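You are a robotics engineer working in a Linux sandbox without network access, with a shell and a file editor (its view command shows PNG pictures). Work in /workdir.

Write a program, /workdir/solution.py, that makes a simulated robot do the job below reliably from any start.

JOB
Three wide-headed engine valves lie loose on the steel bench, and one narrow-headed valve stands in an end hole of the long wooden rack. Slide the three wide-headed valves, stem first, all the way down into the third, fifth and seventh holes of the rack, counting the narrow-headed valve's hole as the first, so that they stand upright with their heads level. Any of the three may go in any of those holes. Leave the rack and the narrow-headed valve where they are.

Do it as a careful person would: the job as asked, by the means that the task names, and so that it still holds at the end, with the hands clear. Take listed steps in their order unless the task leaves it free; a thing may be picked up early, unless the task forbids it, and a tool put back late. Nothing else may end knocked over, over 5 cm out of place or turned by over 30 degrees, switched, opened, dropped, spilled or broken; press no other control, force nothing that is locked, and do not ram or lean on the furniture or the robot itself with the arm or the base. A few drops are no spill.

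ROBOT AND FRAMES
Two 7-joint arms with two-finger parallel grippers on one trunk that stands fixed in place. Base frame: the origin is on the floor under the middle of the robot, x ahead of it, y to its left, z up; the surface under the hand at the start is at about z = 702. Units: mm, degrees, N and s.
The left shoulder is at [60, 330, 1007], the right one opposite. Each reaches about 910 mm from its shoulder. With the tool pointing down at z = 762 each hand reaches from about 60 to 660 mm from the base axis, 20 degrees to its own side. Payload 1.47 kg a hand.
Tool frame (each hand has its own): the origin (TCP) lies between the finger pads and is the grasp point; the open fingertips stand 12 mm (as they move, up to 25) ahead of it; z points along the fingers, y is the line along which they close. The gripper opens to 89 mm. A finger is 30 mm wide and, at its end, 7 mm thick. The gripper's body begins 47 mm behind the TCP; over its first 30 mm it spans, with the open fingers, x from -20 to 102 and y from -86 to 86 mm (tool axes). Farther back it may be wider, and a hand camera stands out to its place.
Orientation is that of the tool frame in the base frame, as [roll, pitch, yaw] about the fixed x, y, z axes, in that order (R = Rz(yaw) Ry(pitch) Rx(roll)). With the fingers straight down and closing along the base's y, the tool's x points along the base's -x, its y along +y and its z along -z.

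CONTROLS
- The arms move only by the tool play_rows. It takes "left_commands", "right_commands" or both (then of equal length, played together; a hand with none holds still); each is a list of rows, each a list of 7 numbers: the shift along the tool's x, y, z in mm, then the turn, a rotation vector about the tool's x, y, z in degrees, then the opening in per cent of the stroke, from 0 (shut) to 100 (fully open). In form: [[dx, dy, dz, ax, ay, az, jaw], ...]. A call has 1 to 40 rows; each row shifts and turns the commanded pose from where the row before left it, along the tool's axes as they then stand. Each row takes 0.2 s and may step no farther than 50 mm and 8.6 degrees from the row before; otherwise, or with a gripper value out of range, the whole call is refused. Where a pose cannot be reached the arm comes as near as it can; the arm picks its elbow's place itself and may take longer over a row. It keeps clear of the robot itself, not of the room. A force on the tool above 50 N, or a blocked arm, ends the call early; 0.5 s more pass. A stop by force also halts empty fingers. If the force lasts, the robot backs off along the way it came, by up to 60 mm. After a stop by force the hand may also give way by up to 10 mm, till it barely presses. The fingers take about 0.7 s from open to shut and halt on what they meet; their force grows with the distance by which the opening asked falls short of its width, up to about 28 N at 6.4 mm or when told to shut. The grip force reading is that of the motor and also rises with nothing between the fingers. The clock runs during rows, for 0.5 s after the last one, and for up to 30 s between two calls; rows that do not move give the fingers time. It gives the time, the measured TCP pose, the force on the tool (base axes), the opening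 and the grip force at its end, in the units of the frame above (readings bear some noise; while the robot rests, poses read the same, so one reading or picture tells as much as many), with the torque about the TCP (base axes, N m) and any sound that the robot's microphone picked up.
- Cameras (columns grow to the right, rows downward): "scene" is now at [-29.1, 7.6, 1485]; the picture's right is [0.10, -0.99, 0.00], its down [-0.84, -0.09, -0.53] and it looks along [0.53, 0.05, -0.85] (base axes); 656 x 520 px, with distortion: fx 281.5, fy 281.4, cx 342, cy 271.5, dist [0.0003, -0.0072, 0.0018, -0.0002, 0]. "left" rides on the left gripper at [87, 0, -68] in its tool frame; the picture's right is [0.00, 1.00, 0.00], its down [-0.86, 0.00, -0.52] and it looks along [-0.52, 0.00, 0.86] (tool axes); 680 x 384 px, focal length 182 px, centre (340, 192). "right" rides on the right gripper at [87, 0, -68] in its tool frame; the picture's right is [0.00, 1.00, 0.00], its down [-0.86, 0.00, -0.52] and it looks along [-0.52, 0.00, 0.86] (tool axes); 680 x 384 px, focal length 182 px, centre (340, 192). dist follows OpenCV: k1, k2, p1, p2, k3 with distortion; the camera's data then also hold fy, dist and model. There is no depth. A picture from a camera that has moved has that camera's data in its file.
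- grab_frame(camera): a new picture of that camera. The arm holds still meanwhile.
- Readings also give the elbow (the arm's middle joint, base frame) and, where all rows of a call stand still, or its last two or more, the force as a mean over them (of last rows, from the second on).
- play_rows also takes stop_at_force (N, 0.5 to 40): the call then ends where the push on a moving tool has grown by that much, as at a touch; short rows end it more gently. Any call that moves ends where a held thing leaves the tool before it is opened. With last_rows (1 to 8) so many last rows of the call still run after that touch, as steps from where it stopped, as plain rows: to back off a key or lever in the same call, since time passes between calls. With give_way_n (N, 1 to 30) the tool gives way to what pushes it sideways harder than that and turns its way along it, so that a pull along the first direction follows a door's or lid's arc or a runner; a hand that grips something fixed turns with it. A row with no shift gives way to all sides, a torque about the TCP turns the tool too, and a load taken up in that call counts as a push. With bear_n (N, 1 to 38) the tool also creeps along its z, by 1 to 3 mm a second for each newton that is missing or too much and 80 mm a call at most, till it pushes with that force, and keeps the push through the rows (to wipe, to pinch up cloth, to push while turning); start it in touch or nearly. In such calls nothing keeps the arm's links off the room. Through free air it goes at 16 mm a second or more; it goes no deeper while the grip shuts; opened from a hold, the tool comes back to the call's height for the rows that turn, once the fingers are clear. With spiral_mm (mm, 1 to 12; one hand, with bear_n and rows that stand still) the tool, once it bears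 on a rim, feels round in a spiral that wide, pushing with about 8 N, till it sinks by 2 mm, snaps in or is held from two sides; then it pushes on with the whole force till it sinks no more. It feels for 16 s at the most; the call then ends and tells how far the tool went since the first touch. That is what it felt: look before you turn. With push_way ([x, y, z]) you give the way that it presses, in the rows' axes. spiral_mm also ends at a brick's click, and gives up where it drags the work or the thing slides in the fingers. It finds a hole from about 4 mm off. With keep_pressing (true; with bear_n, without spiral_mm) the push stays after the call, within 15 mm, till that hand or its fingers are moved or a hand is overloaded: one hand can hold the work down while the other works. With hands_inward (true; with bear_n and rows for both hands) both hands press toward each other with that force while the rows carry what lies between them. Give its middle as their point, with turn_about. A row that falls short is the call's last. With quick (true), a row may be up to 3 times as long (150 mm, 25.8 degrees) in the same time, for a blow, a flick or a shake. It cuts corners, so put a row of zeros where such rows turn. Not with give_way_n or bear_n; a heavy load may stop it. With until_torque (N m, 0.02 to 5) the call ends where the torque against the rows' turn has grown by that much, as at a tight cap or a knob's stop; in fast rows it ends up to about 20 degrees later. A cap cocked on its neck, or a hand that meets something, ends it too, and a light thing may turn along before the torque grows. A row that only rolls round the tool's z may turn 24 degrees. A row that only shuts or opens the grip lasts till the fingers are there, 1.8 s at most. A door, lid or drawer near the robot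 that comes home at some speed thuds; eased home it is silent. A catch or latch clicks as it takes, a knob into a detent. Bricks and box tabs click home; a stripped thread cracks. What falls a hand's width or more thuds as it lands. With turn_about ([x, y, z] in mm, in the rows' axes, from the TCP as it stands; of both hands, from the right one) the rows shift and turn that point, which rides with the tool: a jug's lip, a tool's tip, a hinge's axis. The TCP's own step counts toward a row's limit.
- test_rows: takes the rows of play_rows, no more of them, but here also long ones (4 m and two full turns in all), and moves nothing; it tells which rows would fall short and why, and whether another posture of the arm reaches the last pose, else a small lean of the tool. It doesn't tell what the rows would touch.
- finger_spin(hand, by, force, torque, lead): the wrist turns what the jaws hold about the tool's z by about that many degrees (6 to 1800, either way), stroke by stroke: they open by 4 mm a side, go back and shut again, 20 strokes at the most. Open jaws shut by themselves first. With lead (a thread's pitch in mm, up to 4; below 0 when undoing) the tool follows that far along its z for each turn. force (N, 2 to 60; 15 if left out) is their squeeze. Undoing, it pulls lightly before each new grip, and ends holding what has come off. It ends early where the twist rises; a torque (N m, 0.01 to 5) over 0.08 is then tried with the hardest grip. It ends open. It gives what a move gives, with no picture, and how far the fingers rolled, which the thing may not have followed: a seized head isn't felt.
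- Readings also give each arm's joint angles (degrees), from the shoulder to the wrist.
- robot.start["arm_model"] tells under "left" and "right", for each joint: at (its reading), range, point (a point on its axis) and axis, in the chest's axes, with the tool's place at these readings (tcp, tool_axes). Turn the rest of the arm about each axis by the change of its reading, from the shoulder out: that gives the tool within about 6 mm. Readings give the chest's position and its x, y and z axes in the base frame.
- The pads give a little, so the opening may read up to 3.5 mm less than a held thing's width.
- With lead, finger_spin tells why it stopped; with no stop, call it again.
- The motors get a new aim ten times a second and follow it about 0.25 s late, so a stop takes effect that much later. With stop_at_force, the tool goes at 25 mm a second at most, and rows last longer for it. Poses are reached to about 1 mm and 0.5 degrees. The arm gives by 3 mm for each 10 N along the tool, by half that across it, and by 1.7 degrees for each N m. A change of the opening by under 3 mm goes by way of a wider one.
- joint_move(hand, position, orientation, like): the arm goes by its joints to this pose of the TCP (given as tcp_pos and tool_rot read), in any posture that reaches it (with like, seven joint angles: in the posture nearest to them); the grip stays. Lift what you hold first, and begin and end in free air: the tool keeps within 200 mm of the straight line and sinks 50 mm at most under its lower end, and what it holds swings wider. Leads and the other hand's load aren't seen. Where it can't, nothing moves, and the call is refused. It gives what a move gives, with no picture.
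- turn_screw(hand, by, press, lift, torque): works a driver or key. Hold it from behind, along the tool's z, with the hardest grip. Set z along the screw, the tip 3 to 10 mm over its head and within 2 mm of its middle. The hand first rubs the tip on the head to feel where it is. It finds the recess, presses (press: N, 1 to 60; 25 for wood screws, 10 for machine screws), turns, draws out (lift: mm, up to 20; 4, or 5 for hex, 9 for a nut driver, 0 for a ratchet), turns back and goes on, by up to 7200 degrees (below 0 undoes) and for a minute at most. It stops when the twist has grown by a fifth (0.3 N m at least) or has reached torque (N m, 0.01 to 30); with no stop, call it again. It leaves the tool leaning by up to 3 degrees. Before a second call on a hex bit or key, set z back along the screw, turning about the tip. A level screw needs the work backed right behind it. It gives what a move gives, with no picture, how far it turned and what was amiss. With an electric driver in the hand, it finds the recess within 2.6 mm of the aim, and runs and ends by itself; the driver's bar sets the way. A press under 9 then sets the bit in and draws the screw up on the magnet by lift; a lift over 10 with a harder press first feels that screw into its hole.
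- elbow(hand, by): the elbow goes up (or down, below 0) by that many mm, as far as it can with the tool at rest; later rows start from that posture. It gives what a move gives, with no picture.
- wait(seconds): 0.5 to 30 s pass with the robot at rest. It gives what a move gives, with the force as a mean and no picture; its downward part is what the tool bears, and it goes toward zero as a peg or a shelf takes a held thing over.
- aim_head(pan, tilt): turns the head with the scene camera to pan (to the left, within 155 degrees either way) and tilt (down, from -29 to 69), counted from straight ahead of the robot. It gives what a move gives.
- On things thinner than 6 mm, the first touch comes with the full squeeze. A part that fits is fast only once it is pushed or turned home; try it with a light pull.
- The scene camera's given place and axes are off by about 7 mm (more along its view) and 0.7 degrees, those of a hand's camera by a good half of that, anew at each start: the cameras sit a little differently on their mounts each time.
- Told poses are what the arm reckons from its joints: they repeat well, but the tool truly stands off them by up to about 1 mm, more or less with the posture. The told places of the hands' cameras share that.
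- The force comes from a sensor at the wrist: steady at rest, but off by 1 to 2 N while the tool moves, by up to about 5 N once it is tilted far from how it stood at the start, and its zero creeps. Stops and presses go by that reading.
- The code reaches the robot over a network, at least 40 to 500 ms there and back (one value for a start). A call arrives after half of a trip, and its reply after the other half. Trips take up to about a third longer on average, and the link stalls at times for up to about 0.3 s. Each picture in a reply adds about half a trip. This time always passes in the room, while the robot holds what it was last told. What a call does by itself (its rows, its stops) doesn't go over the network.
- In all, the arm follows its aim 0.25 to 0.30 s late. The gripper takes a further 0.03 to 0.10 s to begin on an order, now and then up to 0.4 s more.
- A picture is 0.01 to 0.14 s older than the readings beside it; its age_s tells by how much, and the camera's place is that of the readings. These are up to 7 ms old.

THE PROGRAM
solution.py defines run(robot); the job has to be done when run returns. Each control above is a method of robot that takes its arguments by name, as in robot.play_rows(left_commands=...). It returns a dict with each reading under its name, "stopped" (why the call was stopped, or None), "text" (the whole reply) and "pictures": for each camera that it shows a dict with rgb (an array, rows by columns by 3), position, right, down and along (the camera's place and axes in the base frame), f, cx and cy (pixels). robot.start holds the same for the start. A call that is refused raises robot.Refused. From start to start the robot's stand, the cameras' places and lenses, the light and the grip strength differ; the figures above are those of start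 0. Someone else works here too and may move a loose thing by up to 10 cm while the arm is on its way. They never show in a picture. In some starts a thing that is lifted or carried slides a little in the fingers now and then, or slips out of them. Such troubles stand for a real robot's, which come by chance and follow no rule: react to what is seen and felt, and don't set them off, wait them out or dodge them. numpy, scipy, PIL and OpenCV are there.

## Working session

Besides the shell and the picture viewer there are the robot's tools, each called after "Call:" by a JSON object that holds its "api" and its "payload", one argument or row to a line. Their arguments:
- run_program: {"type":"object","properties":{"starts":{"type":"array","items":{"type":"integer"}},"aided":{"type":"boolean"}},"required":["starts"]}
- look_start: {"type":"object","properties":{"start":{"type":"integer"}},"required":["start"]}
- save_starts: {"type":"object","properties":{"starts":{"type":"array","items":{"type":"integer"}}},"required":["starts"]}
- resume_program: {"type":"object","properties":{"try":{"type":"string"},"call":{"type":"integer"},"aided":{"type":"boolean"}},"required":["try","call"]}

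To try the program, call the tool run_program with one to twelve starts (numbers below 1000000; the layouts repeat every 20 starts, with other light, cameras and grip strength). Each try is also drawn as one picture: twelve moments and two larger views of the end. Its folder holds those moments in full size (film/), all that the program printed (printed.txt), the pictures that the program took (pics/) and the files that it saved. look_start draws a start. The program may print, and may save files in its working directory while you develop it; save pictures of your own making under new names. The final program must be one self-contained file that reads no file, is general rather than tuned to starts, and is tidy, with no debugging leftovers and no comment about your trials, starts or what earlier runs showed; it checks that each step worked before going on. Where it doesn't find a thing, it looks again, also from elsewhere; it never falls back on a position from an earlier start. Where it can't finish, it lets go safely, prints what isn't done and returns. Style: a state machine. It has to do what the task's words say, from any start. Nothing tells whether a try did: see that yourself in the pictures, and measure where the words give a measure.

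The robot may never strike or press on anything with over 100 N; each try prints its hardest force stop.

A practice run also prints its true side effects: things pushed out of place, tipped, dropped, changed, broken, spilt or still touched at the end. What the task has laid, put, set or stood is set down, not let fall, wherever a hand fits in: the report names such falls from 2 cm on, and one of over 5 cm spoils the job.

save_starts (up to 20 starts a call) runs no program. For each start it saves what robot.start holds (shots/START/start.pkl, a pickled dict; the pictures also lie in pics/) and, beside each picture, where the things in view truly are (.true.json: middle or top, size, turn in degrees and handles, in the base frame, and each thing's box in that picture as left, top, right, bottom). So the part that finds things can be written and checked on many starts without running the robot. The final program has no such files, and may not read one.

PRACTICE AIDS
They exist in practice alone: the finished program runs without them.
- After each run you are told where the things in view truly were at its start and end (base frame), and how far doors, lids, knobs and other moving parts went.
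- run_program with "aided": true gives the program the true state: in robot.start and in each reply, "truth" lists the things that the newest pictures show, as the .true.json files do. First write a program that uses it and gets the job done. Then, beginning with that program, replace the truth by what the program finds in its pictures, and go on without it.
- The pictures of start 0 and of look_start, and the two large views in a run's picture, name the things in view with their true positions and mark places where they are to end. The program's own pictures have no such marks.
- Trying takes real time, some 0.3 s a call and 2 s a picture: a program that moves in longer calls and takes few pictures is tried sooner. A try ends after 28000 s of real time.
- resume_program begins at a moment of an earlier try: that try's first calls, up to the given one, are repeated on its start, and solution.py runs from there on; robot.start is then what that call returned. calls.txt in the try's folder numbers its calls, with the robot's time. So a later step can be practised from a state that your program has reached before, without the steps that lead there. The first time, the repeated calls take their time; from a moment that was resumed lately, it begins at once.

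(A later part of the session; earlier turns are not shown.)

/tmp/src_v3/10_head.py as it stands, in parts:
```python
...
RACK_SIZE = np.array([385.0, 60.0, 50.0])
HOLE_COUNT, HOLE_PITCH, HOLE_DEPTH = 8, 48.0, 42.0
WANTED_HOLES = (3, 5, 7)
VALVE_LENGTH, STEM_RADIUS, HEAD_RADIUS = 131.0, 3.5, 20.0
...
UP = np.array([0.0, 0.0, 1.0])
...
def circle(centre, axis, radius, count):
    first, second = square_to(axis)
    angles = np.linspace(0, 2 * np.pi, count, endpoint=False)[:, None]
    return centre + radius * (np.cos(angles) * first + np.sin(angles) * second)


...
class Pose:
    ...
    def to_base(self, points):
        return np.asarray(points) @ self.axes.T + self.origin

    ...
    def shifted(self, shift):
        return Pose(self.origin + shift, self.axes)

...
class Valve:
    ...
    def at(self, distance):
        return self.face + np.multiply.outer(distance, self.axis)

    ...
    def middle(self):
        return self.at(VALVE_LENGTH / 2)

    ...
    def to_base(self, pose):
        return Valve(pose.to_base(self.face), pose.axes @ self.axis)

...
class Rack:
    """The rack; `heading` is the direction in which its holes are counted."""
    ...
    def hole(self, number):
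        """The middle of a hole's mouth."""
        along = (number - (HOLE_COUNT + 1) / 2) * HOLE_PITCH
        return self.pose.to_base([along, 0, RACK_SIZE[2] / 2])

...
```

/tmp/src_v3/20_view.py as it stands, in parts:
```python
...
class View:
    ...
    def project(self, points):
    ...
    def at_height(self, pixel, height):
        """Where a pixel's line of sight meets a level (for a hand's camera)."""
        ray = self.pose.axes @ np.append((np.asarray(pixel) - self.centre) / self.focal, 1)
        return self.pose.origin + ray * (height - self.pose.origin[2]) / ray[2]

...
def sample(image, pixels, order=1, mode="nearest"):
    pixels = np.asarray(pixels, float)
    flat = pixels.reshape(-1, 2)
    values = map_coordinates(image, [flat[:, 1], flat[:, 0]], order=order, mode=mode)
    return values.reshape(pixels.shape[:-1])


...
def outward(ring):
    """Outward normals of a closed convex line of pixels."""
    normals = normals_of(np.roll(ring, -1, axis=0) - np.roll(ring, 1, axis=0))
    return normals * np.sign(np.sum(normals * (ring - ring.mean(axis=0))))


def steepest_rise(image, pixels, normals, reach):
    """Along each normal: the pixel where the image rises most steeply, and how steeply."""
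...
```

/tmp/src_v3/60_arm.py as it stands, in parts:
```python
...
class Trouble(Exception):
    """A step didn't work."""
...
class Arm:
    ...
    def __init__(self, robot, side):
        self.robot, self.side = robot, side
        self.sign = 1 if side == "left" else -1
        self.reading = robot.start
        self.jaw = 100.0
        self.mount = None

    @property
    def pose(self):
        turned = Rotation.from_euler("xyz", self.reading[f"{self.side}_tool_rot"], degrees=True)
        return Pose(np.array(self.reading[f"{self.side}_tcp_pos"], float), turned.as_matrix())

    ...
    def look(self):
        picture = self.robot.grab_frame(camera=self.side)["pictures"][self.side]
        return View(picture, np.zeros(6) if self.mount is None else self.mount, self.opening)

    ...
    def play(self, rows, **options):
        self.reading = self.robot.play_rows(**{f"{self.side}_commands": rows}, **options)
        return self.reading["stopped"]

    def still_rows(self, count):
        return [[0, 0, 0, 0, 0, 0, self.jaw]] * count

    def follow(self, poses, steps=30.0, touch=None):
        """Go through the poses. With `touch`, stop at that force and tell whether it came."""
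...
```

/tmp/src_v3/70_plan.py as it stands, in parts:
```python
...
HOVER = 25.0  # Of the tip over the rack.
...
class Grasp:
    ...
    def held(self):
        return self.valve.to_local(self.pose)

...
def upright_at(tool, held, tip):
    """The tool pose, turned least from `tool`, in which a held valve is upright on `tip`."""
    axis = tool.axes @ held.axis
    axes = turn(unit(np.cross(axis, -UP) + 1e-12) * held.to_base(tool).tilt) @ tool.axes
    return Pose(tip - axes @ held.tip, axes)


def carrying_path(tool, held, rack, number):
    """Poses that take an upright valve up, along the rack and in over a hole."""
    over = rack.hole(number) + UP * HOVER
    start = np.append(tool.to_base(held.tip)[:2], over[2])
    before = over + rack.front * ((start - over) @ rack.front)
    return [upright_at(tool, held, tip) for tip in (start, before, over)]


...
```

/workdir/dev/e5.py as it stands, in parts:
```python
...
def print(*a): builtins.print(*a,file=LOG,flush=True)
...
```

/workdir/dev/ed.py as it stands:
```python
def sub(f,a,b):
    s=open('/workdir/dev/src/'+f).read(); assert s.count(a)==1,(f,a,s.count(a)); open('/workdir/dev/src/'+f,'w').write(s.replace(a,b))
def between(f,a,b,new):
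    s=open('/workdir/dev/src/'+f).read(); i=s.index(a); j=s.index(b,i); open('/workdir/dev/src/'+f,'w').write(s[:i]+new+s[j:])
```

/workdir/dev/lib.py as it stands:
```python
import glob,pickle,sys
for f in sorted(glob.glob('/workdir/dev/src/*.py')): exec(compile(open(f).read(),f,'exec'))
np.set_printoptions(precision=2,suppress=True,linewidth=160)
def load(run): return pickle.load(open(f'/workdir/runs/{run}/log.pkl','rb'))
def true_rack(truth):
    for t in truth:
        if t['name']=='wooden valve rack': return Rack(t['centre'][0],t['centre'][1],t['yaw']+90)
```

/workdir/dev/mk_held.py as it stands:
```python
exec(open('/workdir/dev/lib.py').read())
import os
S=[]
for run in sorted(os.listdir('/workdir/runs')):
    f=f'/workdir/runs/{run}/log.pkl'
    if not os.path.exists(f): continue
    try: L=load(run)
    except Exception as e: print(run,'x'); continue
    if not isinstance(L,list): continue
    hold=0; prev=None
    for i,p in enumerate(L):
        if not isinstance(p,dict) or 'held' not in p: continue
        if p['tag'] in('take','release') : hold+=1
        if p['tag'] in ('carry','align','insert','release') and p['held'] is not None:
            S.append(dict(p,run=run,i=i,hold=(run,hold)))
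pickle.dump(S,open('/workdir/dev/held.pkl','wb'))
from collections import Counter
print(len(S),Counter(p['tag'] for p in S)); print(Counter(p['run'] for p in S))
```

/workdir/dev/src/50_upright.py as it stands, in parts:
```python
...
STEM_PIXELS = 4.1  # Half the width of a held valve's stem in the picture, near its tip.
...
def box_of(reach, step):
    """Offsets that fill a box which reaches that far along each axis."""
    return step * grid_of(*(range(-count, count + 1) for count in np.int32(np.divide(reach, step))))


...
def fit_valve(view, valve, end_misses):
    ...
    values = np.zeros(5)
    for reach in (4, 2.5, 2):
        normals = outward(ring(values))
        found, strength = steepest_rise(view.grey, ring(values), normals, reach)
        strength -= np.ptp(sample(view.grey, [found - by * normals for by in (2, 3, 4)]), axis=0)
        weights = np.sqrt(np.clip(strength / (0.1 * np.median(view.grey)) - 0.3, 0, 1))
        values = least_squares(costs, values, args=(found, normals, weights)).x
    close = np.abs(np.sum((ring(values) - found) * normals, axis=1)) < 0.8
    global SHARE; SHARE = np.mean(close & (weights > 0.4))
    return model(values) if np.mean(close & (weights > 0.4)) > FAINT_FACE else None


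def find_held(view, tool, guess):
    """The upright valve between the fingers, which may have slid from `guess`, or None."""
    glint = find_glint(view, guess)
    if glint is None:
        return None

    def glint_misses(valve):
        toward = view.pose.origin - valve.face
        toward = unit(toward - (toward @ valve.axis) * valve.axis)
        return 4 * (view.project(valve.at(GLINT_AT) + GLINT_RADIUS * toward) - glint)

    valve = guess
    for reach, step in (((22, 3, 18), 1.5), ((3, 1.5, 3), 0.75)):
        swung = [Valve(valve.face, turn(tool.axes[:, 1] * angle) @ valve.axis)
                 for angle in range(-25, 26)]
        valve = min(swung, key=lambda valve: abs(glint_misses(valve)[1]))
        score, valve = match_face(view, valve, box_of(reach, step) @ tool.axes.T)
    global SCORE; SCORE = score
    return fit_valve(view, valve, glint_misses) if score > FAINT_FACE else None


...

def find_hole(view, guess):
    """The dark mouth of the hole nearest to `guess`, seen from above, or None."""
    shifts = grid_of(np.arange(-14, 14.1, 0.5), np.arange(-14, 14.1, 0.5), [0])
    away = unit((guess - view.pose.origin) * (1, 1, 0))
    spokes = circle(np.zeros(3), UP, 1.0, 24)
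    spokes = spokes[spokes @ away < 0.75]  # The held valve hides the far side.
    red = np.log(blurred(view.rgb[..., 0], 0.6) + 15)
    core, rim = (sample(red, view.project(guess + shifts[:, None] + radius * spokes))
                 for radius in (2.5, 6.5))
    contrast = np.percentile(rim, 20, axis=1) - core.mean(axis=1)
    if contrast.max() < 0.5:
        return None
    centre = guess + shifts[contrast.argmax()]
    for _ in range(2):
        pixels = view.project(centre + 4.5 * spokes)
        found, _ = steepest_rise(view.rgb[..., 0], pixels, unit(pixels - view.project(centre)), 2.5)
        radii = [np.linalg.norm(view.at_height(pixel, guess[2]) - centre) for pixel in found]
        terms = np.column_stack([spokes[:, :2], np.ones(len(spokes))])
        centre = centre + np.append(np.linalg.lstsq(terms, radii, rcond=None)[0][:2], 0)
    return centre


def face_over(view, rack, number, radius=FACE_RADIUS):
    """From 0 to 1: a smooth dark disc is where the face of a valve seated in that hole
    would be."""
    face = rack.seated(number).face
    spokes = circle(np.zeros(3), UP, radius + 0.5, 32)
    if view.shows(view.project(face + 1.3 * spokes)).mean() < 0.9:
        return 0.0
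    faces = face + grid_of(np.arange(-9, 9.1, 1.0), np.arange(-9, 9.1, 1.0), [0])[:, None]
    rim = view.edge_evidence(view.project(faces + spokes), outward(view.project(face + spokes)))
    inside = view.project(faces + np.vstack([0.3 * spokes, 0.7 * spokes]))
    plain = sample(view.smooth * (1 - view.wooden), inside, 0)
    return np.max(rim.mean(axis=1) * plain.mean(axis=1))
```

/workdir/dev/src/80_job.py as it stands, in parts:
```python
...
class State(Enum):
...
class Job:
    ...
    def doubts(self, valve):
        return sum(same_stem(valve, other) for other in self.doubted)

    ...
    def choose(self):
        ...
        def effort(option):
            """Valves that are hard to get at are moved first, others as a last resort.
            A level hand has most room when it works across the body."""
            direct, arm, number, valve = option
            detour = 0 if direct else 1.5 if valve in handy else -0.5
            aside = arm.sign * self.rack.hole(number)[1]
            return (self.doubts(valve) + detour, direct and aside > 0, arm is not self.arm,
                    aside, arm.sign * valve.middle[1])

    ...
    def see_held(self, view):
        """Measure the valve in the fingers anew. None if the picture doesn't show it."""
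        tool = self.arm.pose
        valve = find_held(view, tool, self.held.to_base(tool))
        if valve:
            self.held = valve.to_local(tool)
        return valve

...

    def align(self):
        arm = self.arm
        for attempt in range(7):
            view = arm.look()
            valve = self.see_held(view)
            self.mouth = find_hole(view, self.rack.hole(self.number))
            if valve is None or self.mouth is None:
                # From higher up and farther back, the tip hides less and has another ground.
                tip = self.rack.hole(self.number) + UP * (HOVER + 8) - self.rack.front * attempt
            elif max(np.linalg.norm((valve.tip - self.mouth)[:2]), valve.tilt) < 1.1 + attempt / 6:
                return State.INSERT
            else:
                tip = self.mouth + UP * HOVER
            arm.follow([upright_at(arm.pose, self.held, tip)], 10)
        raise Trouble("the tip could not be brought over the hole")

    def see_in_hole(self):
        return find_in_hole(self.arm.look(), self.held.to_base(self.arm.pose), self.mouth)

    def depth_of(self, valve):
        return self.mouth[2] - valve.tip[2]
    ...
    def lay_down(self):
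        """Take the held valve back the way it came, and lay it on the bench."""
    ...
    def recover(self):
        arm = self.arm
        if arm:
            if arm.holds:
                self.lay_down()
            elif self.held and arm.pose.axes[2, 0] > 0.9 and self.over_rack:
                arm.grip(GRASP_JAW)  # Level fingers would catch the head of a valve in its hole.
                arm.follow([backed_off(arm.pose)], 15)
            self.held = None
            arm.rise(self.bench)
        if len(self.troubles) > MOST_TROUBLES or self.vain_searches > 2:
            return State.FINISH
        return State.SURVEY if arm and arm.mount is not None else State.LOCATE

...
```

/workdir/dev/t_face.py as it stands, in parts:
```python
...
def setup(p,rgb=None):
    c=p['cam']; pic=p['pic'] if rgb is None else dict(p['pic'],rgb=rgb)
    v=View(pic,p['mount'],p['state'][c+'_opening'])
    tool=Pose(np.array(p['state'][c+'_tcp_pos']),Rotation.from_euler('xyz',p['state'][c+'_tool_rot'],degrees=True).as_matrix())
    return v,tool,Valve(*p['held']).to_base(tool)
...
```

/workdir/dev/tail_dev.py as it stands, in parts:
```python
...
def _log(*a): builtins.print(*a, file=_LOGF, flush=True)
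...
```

View /tmp/o.png

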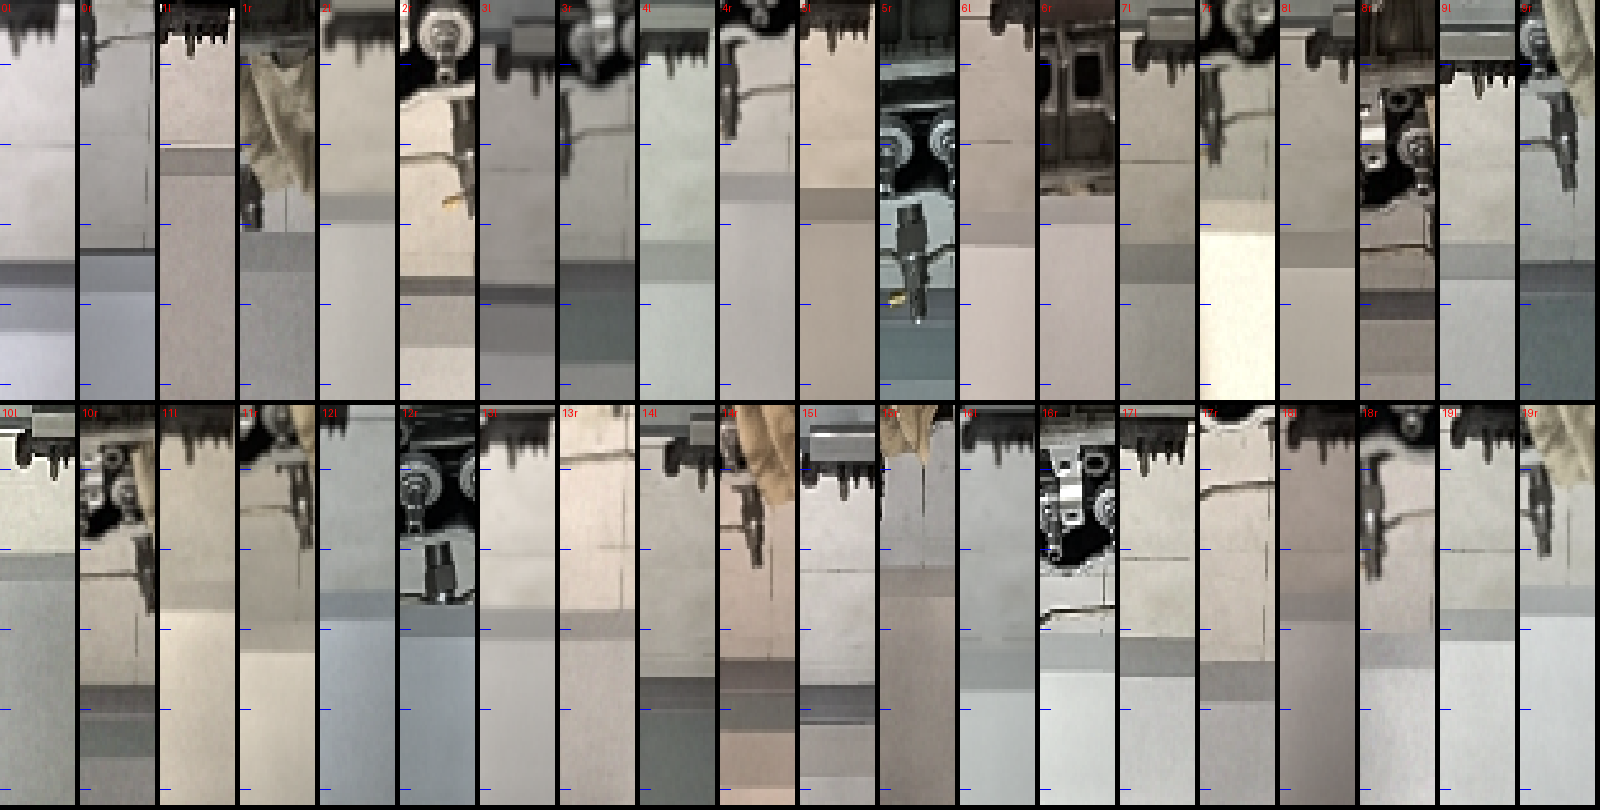

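```bash
cd /workdir/dev; python3 - <<'E'
exec(open('/workdir/dev/ed.py').read())
between('50_upright.py','def find_hole','def face_over','''def find_hole(view, guess, held):
    """The dark mouth of the hole nearest to `guess`, or None. Hand and held valve may hide
    a part of it, so its edge counts only where it borders on wood."""
    places = guess + box_of((14, 14, 0), 0.5)
    spokes = circle(np.zeros(3), UP, 1.0, 32)
    red = view.rgb[..., 0]
    core, rim = (np.log(sample(red, view.project(places[:, None] + radius * spokes)) + 15)
                 for radius in (2.5, 6.5))
    contrast = np.percentile(rim, 25, axis=1) - (core.mean(axis=1) + core.min(axis=1)) / 2
    if contrast.max() < 0.5:
        return None
    centre = places[contrast.argmax()]
    stem = view.project(held.at(VALVE_LENGTH - np.arange(2, 60, 2.0)))
    for reach in (3.5, 2.5, 2):
        pixels = view.project(centre + HOLE_RADIUS * spokes)
        normals = outward(pixels)
        found, strength = steepest_rise(red, pixels, normals, reach)
        plain = ((np.linalg.norm(found[:, None] - stem, axis=2).min(axis=1) > STEM_PIXELS + 1.5)
                 & (sample(view.wooden, found + 2 * normals) > 0.9)
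                 & (strength > 0.2 * sample(red, found + 2 * normals)))
        if plain.mean() < 0.3:
            return None
        misses = [np.linalg.norm(view.at_height(pixel, guess[2]) - centre) - HOLE_RADIUS
                  for pixel in found[plain]]
        terms = np.vstack([spokes[plain] + UP, UP])  # The last row keeps the radius as it is.
        step = np.linalg.lstsq(terms, [*misses, 0], rcond=None)[0]
        centre = centre + step * (1, 1, 0)
    global DR; DR = step[2], plain.mean(), contrast.max(), np.std(terms[:-1] @ step - misses)
    return centre


''')
sub('10_head.py','HOLE_COUNT, HOLE_PITCH, HOLE_DEPTH = 8, 48.0, 42.0','HOLE_COUNT, HOLE_PITCH, HOLE_DEPTH, HOLE_RADIUS = 8, 48.0, 42.0, 4.7')
E
cat > t_hole.py <<'E'
__name__='x'
exec(open('/workdir/dev/t_face.py').read())
old={}; exec(''.join(open(f).read() for f in sorted(glob.glob('/tmp/src_v3/*.py'))),old)
rng=np.random.default_rng(0); Q=[]; O={k:[] for k in(4,2,0,-2,-4,-7)}; H={}
for p in S:
    if p['tag']!='align': continue
    v,tool,g=setup(p); f=find_held(v,tool,g) or g; guess=Rack(*p['rack']).hole(p['number'])
    h=find_hole(v,guess,f); h0=old['find_hole'](v,guess)
    if h is not None: H.setdefault(p['hold'],[]).append((p['i'],h,h0))
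    if h is None or h0 is None: print(p['run'],p['i'],h,h0); continue
    Q.append((*DR,*np.abs((h-h0)@tool.axes)[1:]))
    if np.linalg.norm(h-h0)>0.8: print(p['run'],p['i'],(h-h0)@tool.axes,np.array(DR))
    if DR[1]<0.7: continue
    for k in O:
        row=v.project(h)[1]+k; m=np.clip((np.arange(384)-row)/1.2+.5,0,1)[:,None,None]
        col=np.median(v.rgb.reshape(-1,3),axis=0)*rng.uniform(.7,2)
        if v.project(f.tip)[1]>row-1: continue
        v2,_,_=setup(p,np.clip(v.rgb*(1-m)+col*m,0,255).astype(np.uint8)); e=find_hole(v2,guess,f)
        O[k].append(np.nan if e is None else np.linalg.norm(e-h))
print(len(Q),'dr share contrast resid dy dz\n',np.percentile(Q,[0,5,50,95,100],axis=0))
for k,e in O.items(): e=np.array(e); print(k,len(e),'none',np.isnan(e).sum(),np.nanpercentile(e,[50,90,100]) if np.isfinite(e).any() else '')
for j in(1,2):
    d=[np.linalg.norm(a[j]-b[j]) for l in H.values() for a,b in zip(l,l[1:]) if a[j] is not None and b[j] is not None and b[0]==a[0]+1]; print('step',np.percentile(d,[50,90,99,100]))
E
python3 t_hole.py
```

```text
009_start1 71 [529.56 -73.62 751.58] None
009_start1 79 [530.07 -73.5  751.58] None
009_start1 85 None None
020_start100 46 None None
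020_start104 8 [-0.12 -0.03 -1.13] [-0.11  0.56  1.45  0.07]
020_start104 9 [-0.13  0.01 -1.22] [-0.19  0.56  1.35  0.08]
020_start104 16 [-0.18  0.03 -1.61] [-0.18  0.53  1.3   0.08]
020_start104 17 [-0.27  0.   -2.37] [-0.01  0.5   1.22  0.06]
020_start104 19 [-0.29  0.02 -2.7 ] [0.2  0.5  1.14 0.07]
020_start104 20 [528.63  21.84 750.62] None
020_start104 21 None None
020_start104 22 None None
020_start104 23 None None
020_start104 24 None None
020_start104 25 None None
020_start104 30 [-0.19 -0.01 -1.61] [-0.14  0.53  1.32  0.08]
020_start104 31 [-0.14  0.01 -1.15] [-0.25  0.56  1.37  0.14]
020_start105 40 [-0.18  0.01 -1.45] [-0.09  0.53  1.74  0.12]
020_start105 41 [-0.27  0.01 -2.23] [0.01 0.5  1.48 0.11]
020_start105 42 [-0.24 -0.06 -2.09] [-0.28  0.53  1.39  0.24]
020_start105 43 [-0.43  0.06 -3.48] [0.32 0.38 1.13 0.16]
020_start105 44 None None
224 dr share contrast resid dy dz
 [[-0.72  0.38  1.13  0.06  0.    0.  ]
 [-0.58  0.57  1.34  0.09  0.    0.01]
 [-0.24  0.94  1.72  0.16  0.01  0.06]
 [ 0.03  1.    1.97  0.27  0.06  0.5 ]
 [ 0.32  1.    2.08  0.38  0.35  3.48]]
4 206 none 0 [0.22 0.37 0.55]
2 206 none 4 [0.26 0.47 0.82]
0 206 none 47 [0.38 0.68 1.22]
-2 206 none 159 [0.6  0.99 1.23]
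-4 206 none 206 
-7 201 none 201 
step [0.23 0.47 0.84 0.9 ]
step [0.23 0.46 0.93 0.97]
```

```bash
cd /workdir/dev; sed -i 's/8, 48.0, 42.0, 4.7/8, 48.0, 42.0, 4.5/' src/10_head.py; python3 t_hole.py | tail -14; cat drops.py x_drop.py; grep -c "slipped" ../runs/*/log.txt | grep -v ":0" | tr '\n' ' '
```

```text
224 dr share contrast resid dy dz
 [[-0.54  0.38  1.13  0.06  0.    0.  ]
 [-0.39  0.57  1.34  0.09  0.    0.01]
 [-0.06  0.94  1.72  0.16  0.01  0.06]
 [ 0.22  1.    1.97  0.27  0.06  0.56]
 [ 0.38  1.    2.08  0.39  0.43  3.31]]
4 206 none 0 [0.2  0.34 0.61]
2 206 none 5 [0.22 0.43 0.78]
0 206 none 34 [0.3  0.62 1.07]
-2 206 none 157 [0.45 0.86 1.28]
-4 206 none 206 
-7 201 none 201 
step [0.23 0.48 0.83 0.89]
step [0.23 0.46 0.93 0.97]
import sys,re,pickle,glob
for d in sorted(glob.glob(f'/workdir/runs/{sys.argv[1]}_start*')):
    L=pickle.load(open(d+'/log.pkl','rb')); print('==',d[-12:]); lines=open(d+'/log.txt').read().split('\n'); 
    last=''
    for i,l in enumerate(lines):
        if 'inspect>GRASP' in l: last=l
        if 'INDUCED' in l or 'left the tool' in l:
            m=next((re.search(r'survey>\w+ p(\d+)',x) for x in lines[i:] if 'survey>' in x),None)
            vs=[(tuple(int(c) for c in t['centre']),t['tilt']) for t in L[int(m[1])]['reply']['truth'] if t['name']=='inlet valve' and not 770<t['centre'][2]<780] if m else ''
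            print(re.sub(r'inspect>GRASP p\S+ cpu\d+|true.*|jaw \S+','',last)[:70],'|',l.strip()[8:70].replace('from the end; ',''),'->',vs)

# ---- stress: let the valve go during the turn
import random
_rng = random.Random()
_drops = [0]
def _turn(self):
    arm = self.arm
    if _drops[0] < N_DROPS:
        _drops[0] += 1
        rows = arm.rows(self.path, 30, 8.4)
        k = len(rows) - _rng.randint(LOW, HIGH)
        n = 2 if k > len(rows) - 14 else 3
        arm.play(rows[:k] + [r[:6] + [14] for r in rows[k:k + n]] + rows[k + n:k + n + 2] + arm.still_rows(3))
        _log('   INDUCED at', len(rows) - k, 'from the end; opening', arm.opening, 'tcp', arm.pose.origin)
        if not arm.holds: raise Trouble('induced')
        near = int(np.argmin([np.linalg.norm(turn_of(arm.pose.axes.T @ p.axes)) for p in self.path]))
        arm.follow(self.path[near:])
    else:
        arm.follow(self.path)
    return State.CARRY
Job.turn_upright = _turn
N_DROPS, LOW, HIGH = 8, 10, 20
../runs/008_start4/log.txt:2 ../runs/010_start7/log.txt:1 ../runs/010_start9/log.txt:1 ../runs/020_start100/log.txt:3 ../runs/020_start101/log.txt:4 ../runs/020_start102/log.txt:1 ../runs/020_start105/log.txt:2 
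```

```bash
cd /workdir/runs; grep -h "slipped" 00[5-9]*/log.txt 010*/log.txt 020*/log.txt | awk '{print $2}' | sort | uniq -c; grep -h "take>" 00[5-9]*/log.txt 010*/log.txt 020*/log.txt | wc -l; for r in 020*; do echo $r $(grep -c "take>" $r/log.txt) $(grep "slipped" $r/log.txt | awk '{print $1,$2}' | tr '\n' ';'); done
```

```text
      1 carry
      1 recover
     12 turn_upright
64
020_start100 7 46 turn_upright;141 turn_upright;243 turn_upright;
020_start101 11 112 turn_upright;332 turn_upright;442 carry;512 turn_upright;
020_start102 4 65 turn_upright;
020_start103 3
020_start104 4
020_start105 5 112 turn_upright;291 recover;
```

```bash
cd /workdir/runs
grep -B4 -A3 "carry TROUBLE" 020_start101/log.txt | cut -c1-220; grep -B4 -A6 "recover TROUBLE" 020_start105/log.txt | cut -c1-220; head -5 020_start105/calls.txt; awk '$0 ~ /2[89][0-9]\./' 020_start105/calls.txt | cut -c1-200 | head -12; ls 020_start105 020_start105/film
```

```text
423 inspect>PLAN p66-66 cpu2 [403.  -74.4] h2 t83 direct roll 0 jaw 36.0 hole 7 
432 take>RAISE p67-67 cpu0 face [36.6  0.   3.6] tip [-93.3   0.   20.3] mid [402.1 -74.3 716.7] tilt 82.7 
439 turn_upright>CARRY p68-67 cpu0  J [  34   36   36  139 -132   92  159]
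   stop: stopped in row 7 (left hand): the held thing left the tool; the commanded pose is now the  [413.6, -63.2, 875.8] [0.1, 0.3, -0.1]
442 carry TROUBLE the valve slipped out of the fingers pics 68-68
443 recover>SURVEY p69-68 cpu0 
447 survey>CHOOSE p69-69 cpu3 filled [3, 5] lying [459.9 -88.9]h-163t60
456 inspect>PLAN p70-70 cpu2 [460.2 -89. ] h-161 t60 INDIRECT roll 0 jaw 36.0 hole 7 
265 take>RAISE p36-36 cpu0 face [36.8 -0.   3. ] tip [-93.2  -0.   19.6] mid [352.6 117.6 716.1] tilt 82.7 
273 turn_upright>CARRY p37-36 cpu0  J [  50   36   30  134 -121   91  159]
276 carry>ALIGN p37-37 cpu0 face [35.   1.1  4.6] tip [-95.    1.8  20.4] mid [480.9  68.8 841.5] tilt 0.3 
289 align TROUBLE the tip could not be brought over the hole pics 38-44
291 recover TROUBLE the valve slipped out of the fingers pics 45-44
   stop: stopped in row 1 (right hand): the held thing left the tool; the commanded pose is now the [354.0, 68.2, 882.6] [-0.5, -0.5, 0.7]
292 recover TROUBLE the arm was stopped on its way pics 45-44
293 recover>SURVEY p45-44 cpu0 
336 survey>CHOOSE p45-50 cpu19 filled [5, 7] lying 
336 choose TROUBLE no loose valve was found that a hand can take pics 51-50
336 recover>SURVEY p51-50 cpu0 
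385 survey>CHOOSE p51-56 cpu20 filled [5, 7] lying 
385 choose TROUBLE no loose valve was found that a hand can take pics 57-56
1 1.3 s play_rows
2 5.0 s joint_move
3 5.9 s play_rows
4 11.1 s joint_move
5 12.0 s play_rows
160 281.5 s play_rows
161 281.7 s grab_frame
162 283.3 s play_rows
163 283.5 s grab_frame
164 285.1 s play_rows
165 285.3 s grab_frame
166 286.9 s play_rows
167 287.1 s grab_frame
168 288.7 s play_rows
169 290.8 s play_rows
170 291.6 s play_rows
171 293.3 s play_rows
020_start105:
calls.txt
film
film.png
log.pkl
log.txt
pics
printed.txt
solution.py

020_start105/film:
00_0s.png
01_22s.png
02_40s.png
03_66s.png
04_96s.png
05_124s.png
06_153s.png
07_195s.png
08_244s.png
09_305s.png
10_362s.png
11_433s.png
```

```bash
cd /workdir/dev; python3 - <<'E'
exec(open('/workdir/dev/ed.py').read())
between('80_job.py','    def align(self):','    def see_in_hole','''    def align(self):
        arm, hole = self.arm, self.rack.hole(self.number)
        self.mouth = None
        for attempt in range(7):
            view = arm.look()
            valve = self.see_held(view)
            mouth = find_hole(view, hole, self.held.to_base(arm.pose))
            self.mouth = self.mouth if mouth is None else mouth
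            if valve is None or self.mouth is None:
                # From aside and farther back, tip and hand hide less of the hole.
                aside = arm.pose.axes @ (0, 9 * (-1) ** attempt, -6 - 2 * attempt)
                tip = hole + aside * (1, 1, 0) + UP * HOVER
            elif max(np.linalg.norm((valve.tip - self.mouth)[:2]), valve.tilt) < 1.1 + attempt / 6:
                return State.INSERT
            else:
                tip = self.mouth + UP * HOVER
            arm.follow([upright_at(arm.pose, self.held, tip)], 10)
        raise Trouble("the tip could not be brought over the hole")

''')
sub('80_job.py','''            return (self.doubts(valve) + detour, direct and aside > 0, arm is not self.arm,
                    aside, arm.sign * valve.middle[1])''','''            return (self.doubts(valve) + detour, direct and arm.failures, direct and aside > 0,
                    arm is not self.arm, aside, arm.sign * valve.middle[1])''')
sub('80_job.py','''            if arm.holds:
                self.lay_down()''','''            if arm.holds:
                arm.failures += 1
                self.lay_down()''')
sub('60_arm.py','''        self.mount = None
''','''        self.mount = None
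        self.failures = 0  # Valves that it had to lay down again.
''')
sub('50_upright.py','''    global SHARE; SHARE = np.mean(close & (weights > 0.4))
''','')
s=open('src/50_upright.py').read().replace('    global SCORE; SCORE = score\n','')
import re
s=re.sub(r'    global DR.*\n','',s); open('src/50_upright.py','w').write(s)
E
grep -n global src/*; cat > x_drop2.py <<'E'

# ---- stress: let the valve go from the upright hold
import random
_rng = random.Random()
_drops = [0]
_carry = Job.carry
def _c(self):
    arm = self.arm
    if _drops[0] >= N_DROPS or not self.see_held(arm.look()): return _carry(self)
    _drops[0] += 1
    path = carrying_path(arm.pose, self.held, self.rack, self.number)
    back = _rng.uniform(*BACK)
    arm.follow([*path[:2], path[2].shifted(self.rack.front * back + np.array([_rng.gauss(0, 3), _rng.gauss(0, 3), 0]))])
    v = _rng.choice((-12, -20, -6))
    arm.play([[0, 0, 0, 0, 0, 0, 16]] * 2)
    for _ in range(2):
        arm.play([[0, 0, v, 0, 0, 0, 16]] * (18 // -v + 1))
    arm.play(arm.still_rows(4))
    _log(f'   INDUCED back {back:.0f} v {v} hole {self.number} opening', arm.opening, 'tcp', arm.pose.origin)
    raise Trouble('induced')
Job.carry = _c
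N_DROPS, BACK = 4, (-5, 60)
_choose = Job.choose
def _ch(self):
    if _drops[0] >= N_DROPS and QUIT: return State.FINISH
    return _choose(self)
Job.choose = _ch
QUIT = True
E
./build.sh dev x_drop2.py
```

```text
1672 ../solution.py
```

Call:
{"api": "run_program", "payload": {
  "starts": [0,1,2,3],
  "aided": true
}}

```text
start 0: the program ran to its end; ended at 340 s after 172 calls; force stops 0; side effects: none; picture: runs/021_start0/film.png
truly, at the start (base frame, mm): inlet valve middle [354.0, 67.0, 714.0], turned -64.0 degrees; rack hole 3 top [480.0, 20.0, 710.0], turned 180.0 degrees; inlet valve middle [354.0, -53.0, 714.0], turned -64.0 degrees; rack hole 5 top [480.0, -76.0, 710.0], turned 180.0 degrees; inlet valve middle [354.0, -173.0, 714.0], turned -64.0 degrees; rack hole 7 top [480.0, -172.0, 710.0], turned 180.0 degrees; exhaust valve middle [480.0, 116.0, 775.0], turned 180.0 degrees; cam bearing cap middle [565.0, 193.0, 713.0], turned -178.0 degrees; cam bearing cap middle [568.0, 151.0, 713.0], turned -179.0 degrees; valve stem seal middle [565.0, 246.0, 712.0], turned 180.0 degrees; valve stem seal middle [534.0, 246.0, 712.0], turned 180.0 degrees; valve stem seal middle [596.0, 246.0, 712.0], turned 180.0 degrees; valve stem seal middle [549.0, 270.0, 712.0], turned 180.0 degrees; cam bearing cap middle [563.0, 109.0, 713.0], turned 179.0 degrees; valve stem seal middle [581.0, 270.0, 712.0], turned 180.0 degrees; seal tray middle [565.0, 270.0, 709.0], turned 180.0 degrees
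truly, at the end (base frame, mm): inlet valve middle [420.0, 80.0, 738.0], turned 138.0 degrees; rack hole 3 top [480.0, 20.0, 710.0], turned 180.0 degrees; inlet valve middle [354.0, -53.0, 714.0], turned -64.0 degrees; rack hole 5 top [480.0, -76.0, 710.0], turned 180.0 degrees; inlet valve middle [404.0, -190.0, 738.0], turned -159.0 degrees; rack hole 7 top [480.0, -172.0, 710.0], turned 180.0 degrees; exhaust valve middle [480.0, 116.0, 775.0], turned -180.0 degrees; cam bearing cap middle [567.0, 67.0, 713.0], turned 179.0 degrees; cam bearing cap middle [565.0, 25.0, 713.0], turned 180.0 degrees; cam bearing cap middle [563.0, 109.0, 713.0], turned 179.0 degrees; cam bearing cap middle [568.0, 151.0, 713.0], turned -179.0 degrees; wooden valve rack middle [480.0, -52.0, 727.0], turned 180.0 degrees; spring retainer middle [670.0, 92.0, 710.0], turned 180.0 degrees; spring retainer middle [668.0, 137.0, 710.0], turned 180.0 degrees; cam bearing cap middle [565.0, 193.0, 713.0], turned -178.0 degrees; spring retainer middle [710.0, 91.0, 710.0], turned 180.0 degrees
truly, parts that move: second valve guide slides from 0 (shut) to 1 (open) mm: 0 at the start, 0 to 0 on the way, 0 at the end; third valve guide slides from 0 (shut) to 1 (open) mm: 0 at the start, 0 to 0 on the way, 0 at the end; fourth valve guide slides from 0 (shut) to 1 (open) mm: 0 at the start, 0 to 0 on the way, 0 at the end; fifth valve guide slides from 0 (shut) to 1 (open) mm: 0 at the start, 0 to 0 on the way, 0 at the end; sixth valve guide slides from 0 (shut) to 1 (open) mm: 0 at the start, 0 to 0 on the way, 0 at the end; seventh valve guide slides from 0 (shut) to 1 (open) mm: 0 at the start, 0 to 0 on the way, 0 at the end
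Not done: no valve stands in hole 3, 5, 7; the valve slipped out of the fingers.

start 1: the program ran to its end; ended at 290 s after 144 calls; force stops 0; side effects: none; picture: runs/021_start1/film.png
truly, at the start (base frame, mm): inlet valve middle [404.0, 167.0, 714.0], turned -64.0 degrees; rack hole 3 top [530.0, 120.0, 710.0], turned 180.0 degrees; inlet valve middle [404.0, 47.0, 714.0], turned -64.0 degrees; rack hole 5 top [530.0, 24.0, 710.0], turned 180.0 degrees; inlet valve middle [404.0, -73.0, 714.0], turned -64.0 degrees; rack hole 7 top [530.0, -72.0, 710.0], turned 180.0 degrees; exhaust valve middle [530.0, 216.0, 775.0], turned 180.0 degrees; wooden valve rack middle [530.0, 48.0, 727.0], turned 180.0 degrees; cream rag middle [802.0, -121.0, 838.0], its own corners [[813.0, -70.0, 820.0], [744.0, -95.0, 843.0], [789.0, -161.0, 815.0], [851.0, -125.0, 834.0]], 53% lying open; cam bearing cap middle [618.0, 251.0, 713.0], turned -179.0 degrees; valve stem seal middle [584.0, 346.0, 712.0], turned 180.0 degrees; cam bearing cap middle [615.0, 293.0, 713.0], turned -178.0 degrees; cam bearing cap middle [613.0, 209.0, 713.0], turned 179.0 degrees; cam bearing cap middle [617.0, 167.0, 713.0], turned 179.0 degrees; valve stem seal middle [615.0, 346.0, 712.0], turned 180.0 degrees; valve stem seal middle [599.0, 370.0, 712.0], turned 180.0 degrees
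truly, at the end (base frame, mm): inlet valve middle [415.0, 168.0, 714.0], turned -79.0 degrees; rack hole 3 top [530.0, 120.0, 710.0], turned 180.0 degrees; inlet valve middle [404.0, 47.0, 714.0], turned -64.0 degrees; rack hole 5 top [530.0, 24.0, 710.0], turned 180.0 degrees; inlet valve middle [414.0, -69.0, 714.0], turned -65.0 degrees; rack hole 7 top [530.0, -72.0, 710.0], turned 180.0 degrees; exhaust valve middle [530.0, 216.0, 775.0], turned 180.0 degrees; wooden valve rack middle [530.0, 48.0, 727.0], turned 180.0 degrees; cam bearing cap middle [615.0, 125.0, 713.0], turned 180.0 degrees; cam bearing cap middle [617.0, 167.0, 713.0], turned 179.0 degrees; cam bearing cap middle [613.0, 209.0, 713.0], turned 179.0 degrees; valve stem seal middle [584.0, 394.0, 712.0], turned 180.0 degrees; wire brush middle [580.0, 575.0, 722.0], turned -90.0 degrees; valve stem seal middle [584.0, 346.0, 712.0], turned 180.0 degrees; valve stem seal middle [599.0, 370.0, 712.0], turned 180.0 degrees; valve stem seal middle [615.0, 394.0, 712.0], turned 180.0 degrees
truly, parts that move: second valve guide slides from 0 (shut) to 1 (open) mm: 0 at the start, 0 to 0 on the way, 0 at the end; fourth valve guide slides from 0 (shut) to 1 (open) mm: 0 at the start, 0 to 0 on the way, 0 at the end
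Not done: no valve stands in hole 3, 5, 7; induced.

start 2: the program ran to its end; ended at 441 s after 226 calls; force stops 0; side effects: valve on the floor; picture: runs/021_start2/film.png
truly, at the start (base frame, mm): inlet valve middle [354.0, 117.0, 714.0], turned -64.0 degrees; rack hole 3 top [480.0, 70.0, 710.0], turned 180.0 degrees; inlet valve middle [354.0, -3.0, 714.0], turned -64.0 degrees; rack hole 5 top [480.0, -26.0, 710.0], turned 180.0 degrees; inlet valve middle [354.0, -123.0, 714.0], turned -64.0 degrees; rack hole 7 top [480.0, -122.0, 710.0], turned 180.0 degrees; exhaust valve middle [480.0, 166.0, 775.0], turned 180.0 degrees; fourth valve guide middle [793.0, -316.0, 839.0], slid to 0.0 (shut 0.0, open 1.0); third valve guide middle [787.0, -268.0, 839.0], slid to 0.0 (shut 0.0, open 1.0); fifth valve guide middle [798.0, -365.0, 839.0], slid to 0.0 (shut 0.0, open 1.0); second valve guide middle [782.0, -219.0, 839.0], slid to 0.0 (shut 0.0, open 1.0); cream rag middle [752.0, -171.0, 838.0], its own corners [[763.0, -120.0, 820.0], [694.0, -145.0, 843.0], [739.0, -211.0, 815.0], [801.0, -175.0, 834.0]], 53% lying open; sixth valve guide middle [803.0, -414.0, 839.0], slid to 0.0 (shut 0.0, open 1.0); cylinder head middle [804.0, -335.0, 806.0], turned -174.0 degrees; seventh valve guide middle [808.0, -462.0, 839.0], slid to 0.0 (shut 0.0, open 1.0); cam bearing cap middle [563.0, 159.0, 713.0], turned 179.0 degrees
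truly, at the end (base frame, mm): inlet valve middle [164.0, 193.0, 12.0], turned 48.0 degrees; rack hole 3 top [481.0, 70.0, 710.0], turned 180.0 degrees; inlet valve middle [377.0, 20.0, 714.0], turned 57.0 degrees; rack hole 5 top [480.0, -26.0, 710.0], turned 180.0 degrees; inlet valve middle [357.0, -123.0, 714.0], turned -65.0 degrees; rack hole 7 top [480.0, -122.0, 710.0], turned 180.0 degrees; exhaust valve middle [481.0, 166.0, 775.0], turned 180.0 degrees; cam bearing cap middle [567.0, 117.0, 713.0], turned 179.0 degrees; cam bearing cap middle [565.0, 75.0, 713.0], turned 180.0 degrees; cam bearing cap middle [563.0, 159.0, 713.0], turned 179.0 degrees; cam bearing cap middle [568.0, 201.0, 713.0], turned -179.0 degrees; wooden valve rack middle [480.0, -2.0, 727.0], turned 180.0 degrees; spring retainer middle [670.0, 142.0, 710.0], turned 180.0 degrees; spring retainer middle [668.0, 187.0, 710.0], turned 180.0 degrees; cam bearing cap middle [566.0, 243.0, 713.0], turned -178.0 degrees; spring retainer middle [710.0, 141.0, 710.0], turned 180.0 degrees
truly, parts that move: fourth valve guide slides from 0 (shut) to 1 (open) mm: 0 at the start, 0 to 0 on the way, 0 at the end; third valve guide slides from 0 (shut) to 1 (open) mm: 0 at the start, 0 to 0 on the way, 0 at the end; fifth valve guide slides from 0 (shut) to 1 (open) mm: 0 at the start, 0 to 0 on the way, 0 at the end; second valve guide slides from 0 (shut) to 1 (open) mm: 0 at the start, 0 to 0 on the way, 0 at the end; sixth valve guide slides from 0 (shut) to 1 (open) mm: 0 at the start, 0 to 0 on the way, 0 at the end; seventh valve guide slides from 0 (shut) to 1 (open) mm: 0 at the start, 0 to 0 on the way, 0 at the end
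Not done: no valve stands in hole 3, 5, 7; induced.

start 3: the program ran to its end; ended at 291 s after 145 calls; force stops 0; side effects: none; picture: runs/021_start3/film.png
truly, at the start (base frame, mm): inlet valve middle [354.0, 67.0, 714.0], turned -64.0 degrees; rack hole 3 top [480.0, 20.0, 710.0], turned 180.0 degrees; inlet valve middle [354.0, -53.0, 714.0], turned -64.0 degrees; rack hole 5 top [480.0, -76.0, 710.0], turned 180.0 degrees; inlet valve middle [354.0, -173.0, 714.0], turned -64.0 degrees; rack hole 7 top [480.0, -172.0, 710.0], turned 180.0 degrees; exhaust valve middle [480.0, 116.0, 775.0], turned 180.0 degrees; cam bearing cap middle [563.0, 109.0, 713.0], turned 179.0 degrees; cam bearing cap middle [567.0, 67.0, 713.0], turned 179.0 degrees; cam bearing cap middle [568.0, 151.0, 713.0], turned -179.0 degrees; cam bearing cap middle [565.0, 25.0, 713.0], turned 180.0 degrees; cam bearing cap middle [565.0, 193.0, 713.0], turned -178.0 degrees; valve stem seal middle [534.0, 246.0, 712.0], turned 180.0 degrees; wooden valve rack middle [480.0, -52.0, 727.0], turned 180.0 degrees; valve stem seal middle [565.0, 246.0, 712.0], turned 180.0 degrees; spring retainer middle [670.0, 92.0, 710.0], turned 180.0 degrees
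truly, at the end (base frame, mm): inlet valve middle [365.0, 73.0, 714.0], turned -67.0 degrees; rack hole 3 top [480.0, 20.0, 710.0], turned 180.0 degrees; inlet valve middle [354.0, -53.0, 714.0], turned -64.0 degrees; rack hole 5 top [480.0, -76.0, 710.0], turned 180.0 degrees; inlet valve middle [363.0, -173.0, 714.0], turned -65.0 degrees; rack hole 7 top [480.0, -172.0, 710.0], turned 180.0 degrees; exhaust valve middle [480.0, 116.0, 775.0], turned 180.0 degrees; wooden valve rack middle [480.0, -52.0, 727.0], turned 180.0 degrees; cam bearing cap middle [565.0, 25.0, 713.0], turned 180.0 degrees; cam bearing cap middle [567.0, 67.0, 713.0], turned 179.0 degrees; cam bearing cap middle [563.0, 109.0, 713.0], turned 179.0 degrees; cam bearing cap middle [568.0, 151.0, 713.0], turned -179.0 degrees; cam bearing cap middle [565.0, 193.0, 713.0], turned -178.0 degrees; wire hook middle [560.0, -625.0, 704.0], turned -155.0 degrees; spring retainer middle [670.0, 92.0, 710.0], turned 180.0 degrees; cream rag middle [752.0, -221.0, 838.0], its own corners [[763.0, -170.0, 820.0], [694.0, -195.0, 843.0], [739.0, -261.0, 815.0], [801.0, -225.0, 834.0]], 53% lying open
truly, parts that move: fourth valve guide slides from 0 (shut) to 1 (open) mm: 0 at the start, 0 to 0 on the way, 0 at the end; fifth valve guide slides from 0 (shut) to 1 (open) mm: 0 at the start, 0 to 0 on the way, 0 at the end; third valve guide slides from 0 (shut) to 1 (open) mm: 0 at the start, 0 to 0 on the way, 0 at the end; sixth valve guide slides from 0 (shut) to 1 (open) mm: 0 at the start, 0 to 0 on the way, 0 at the end; second valve guide slides from 0 (shut) to 1 (open) mm: 0 at the start, 0 to 0 on the way, 0 at the end
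Not done: no valve stands in hole 3, 5, 7; induced.
```

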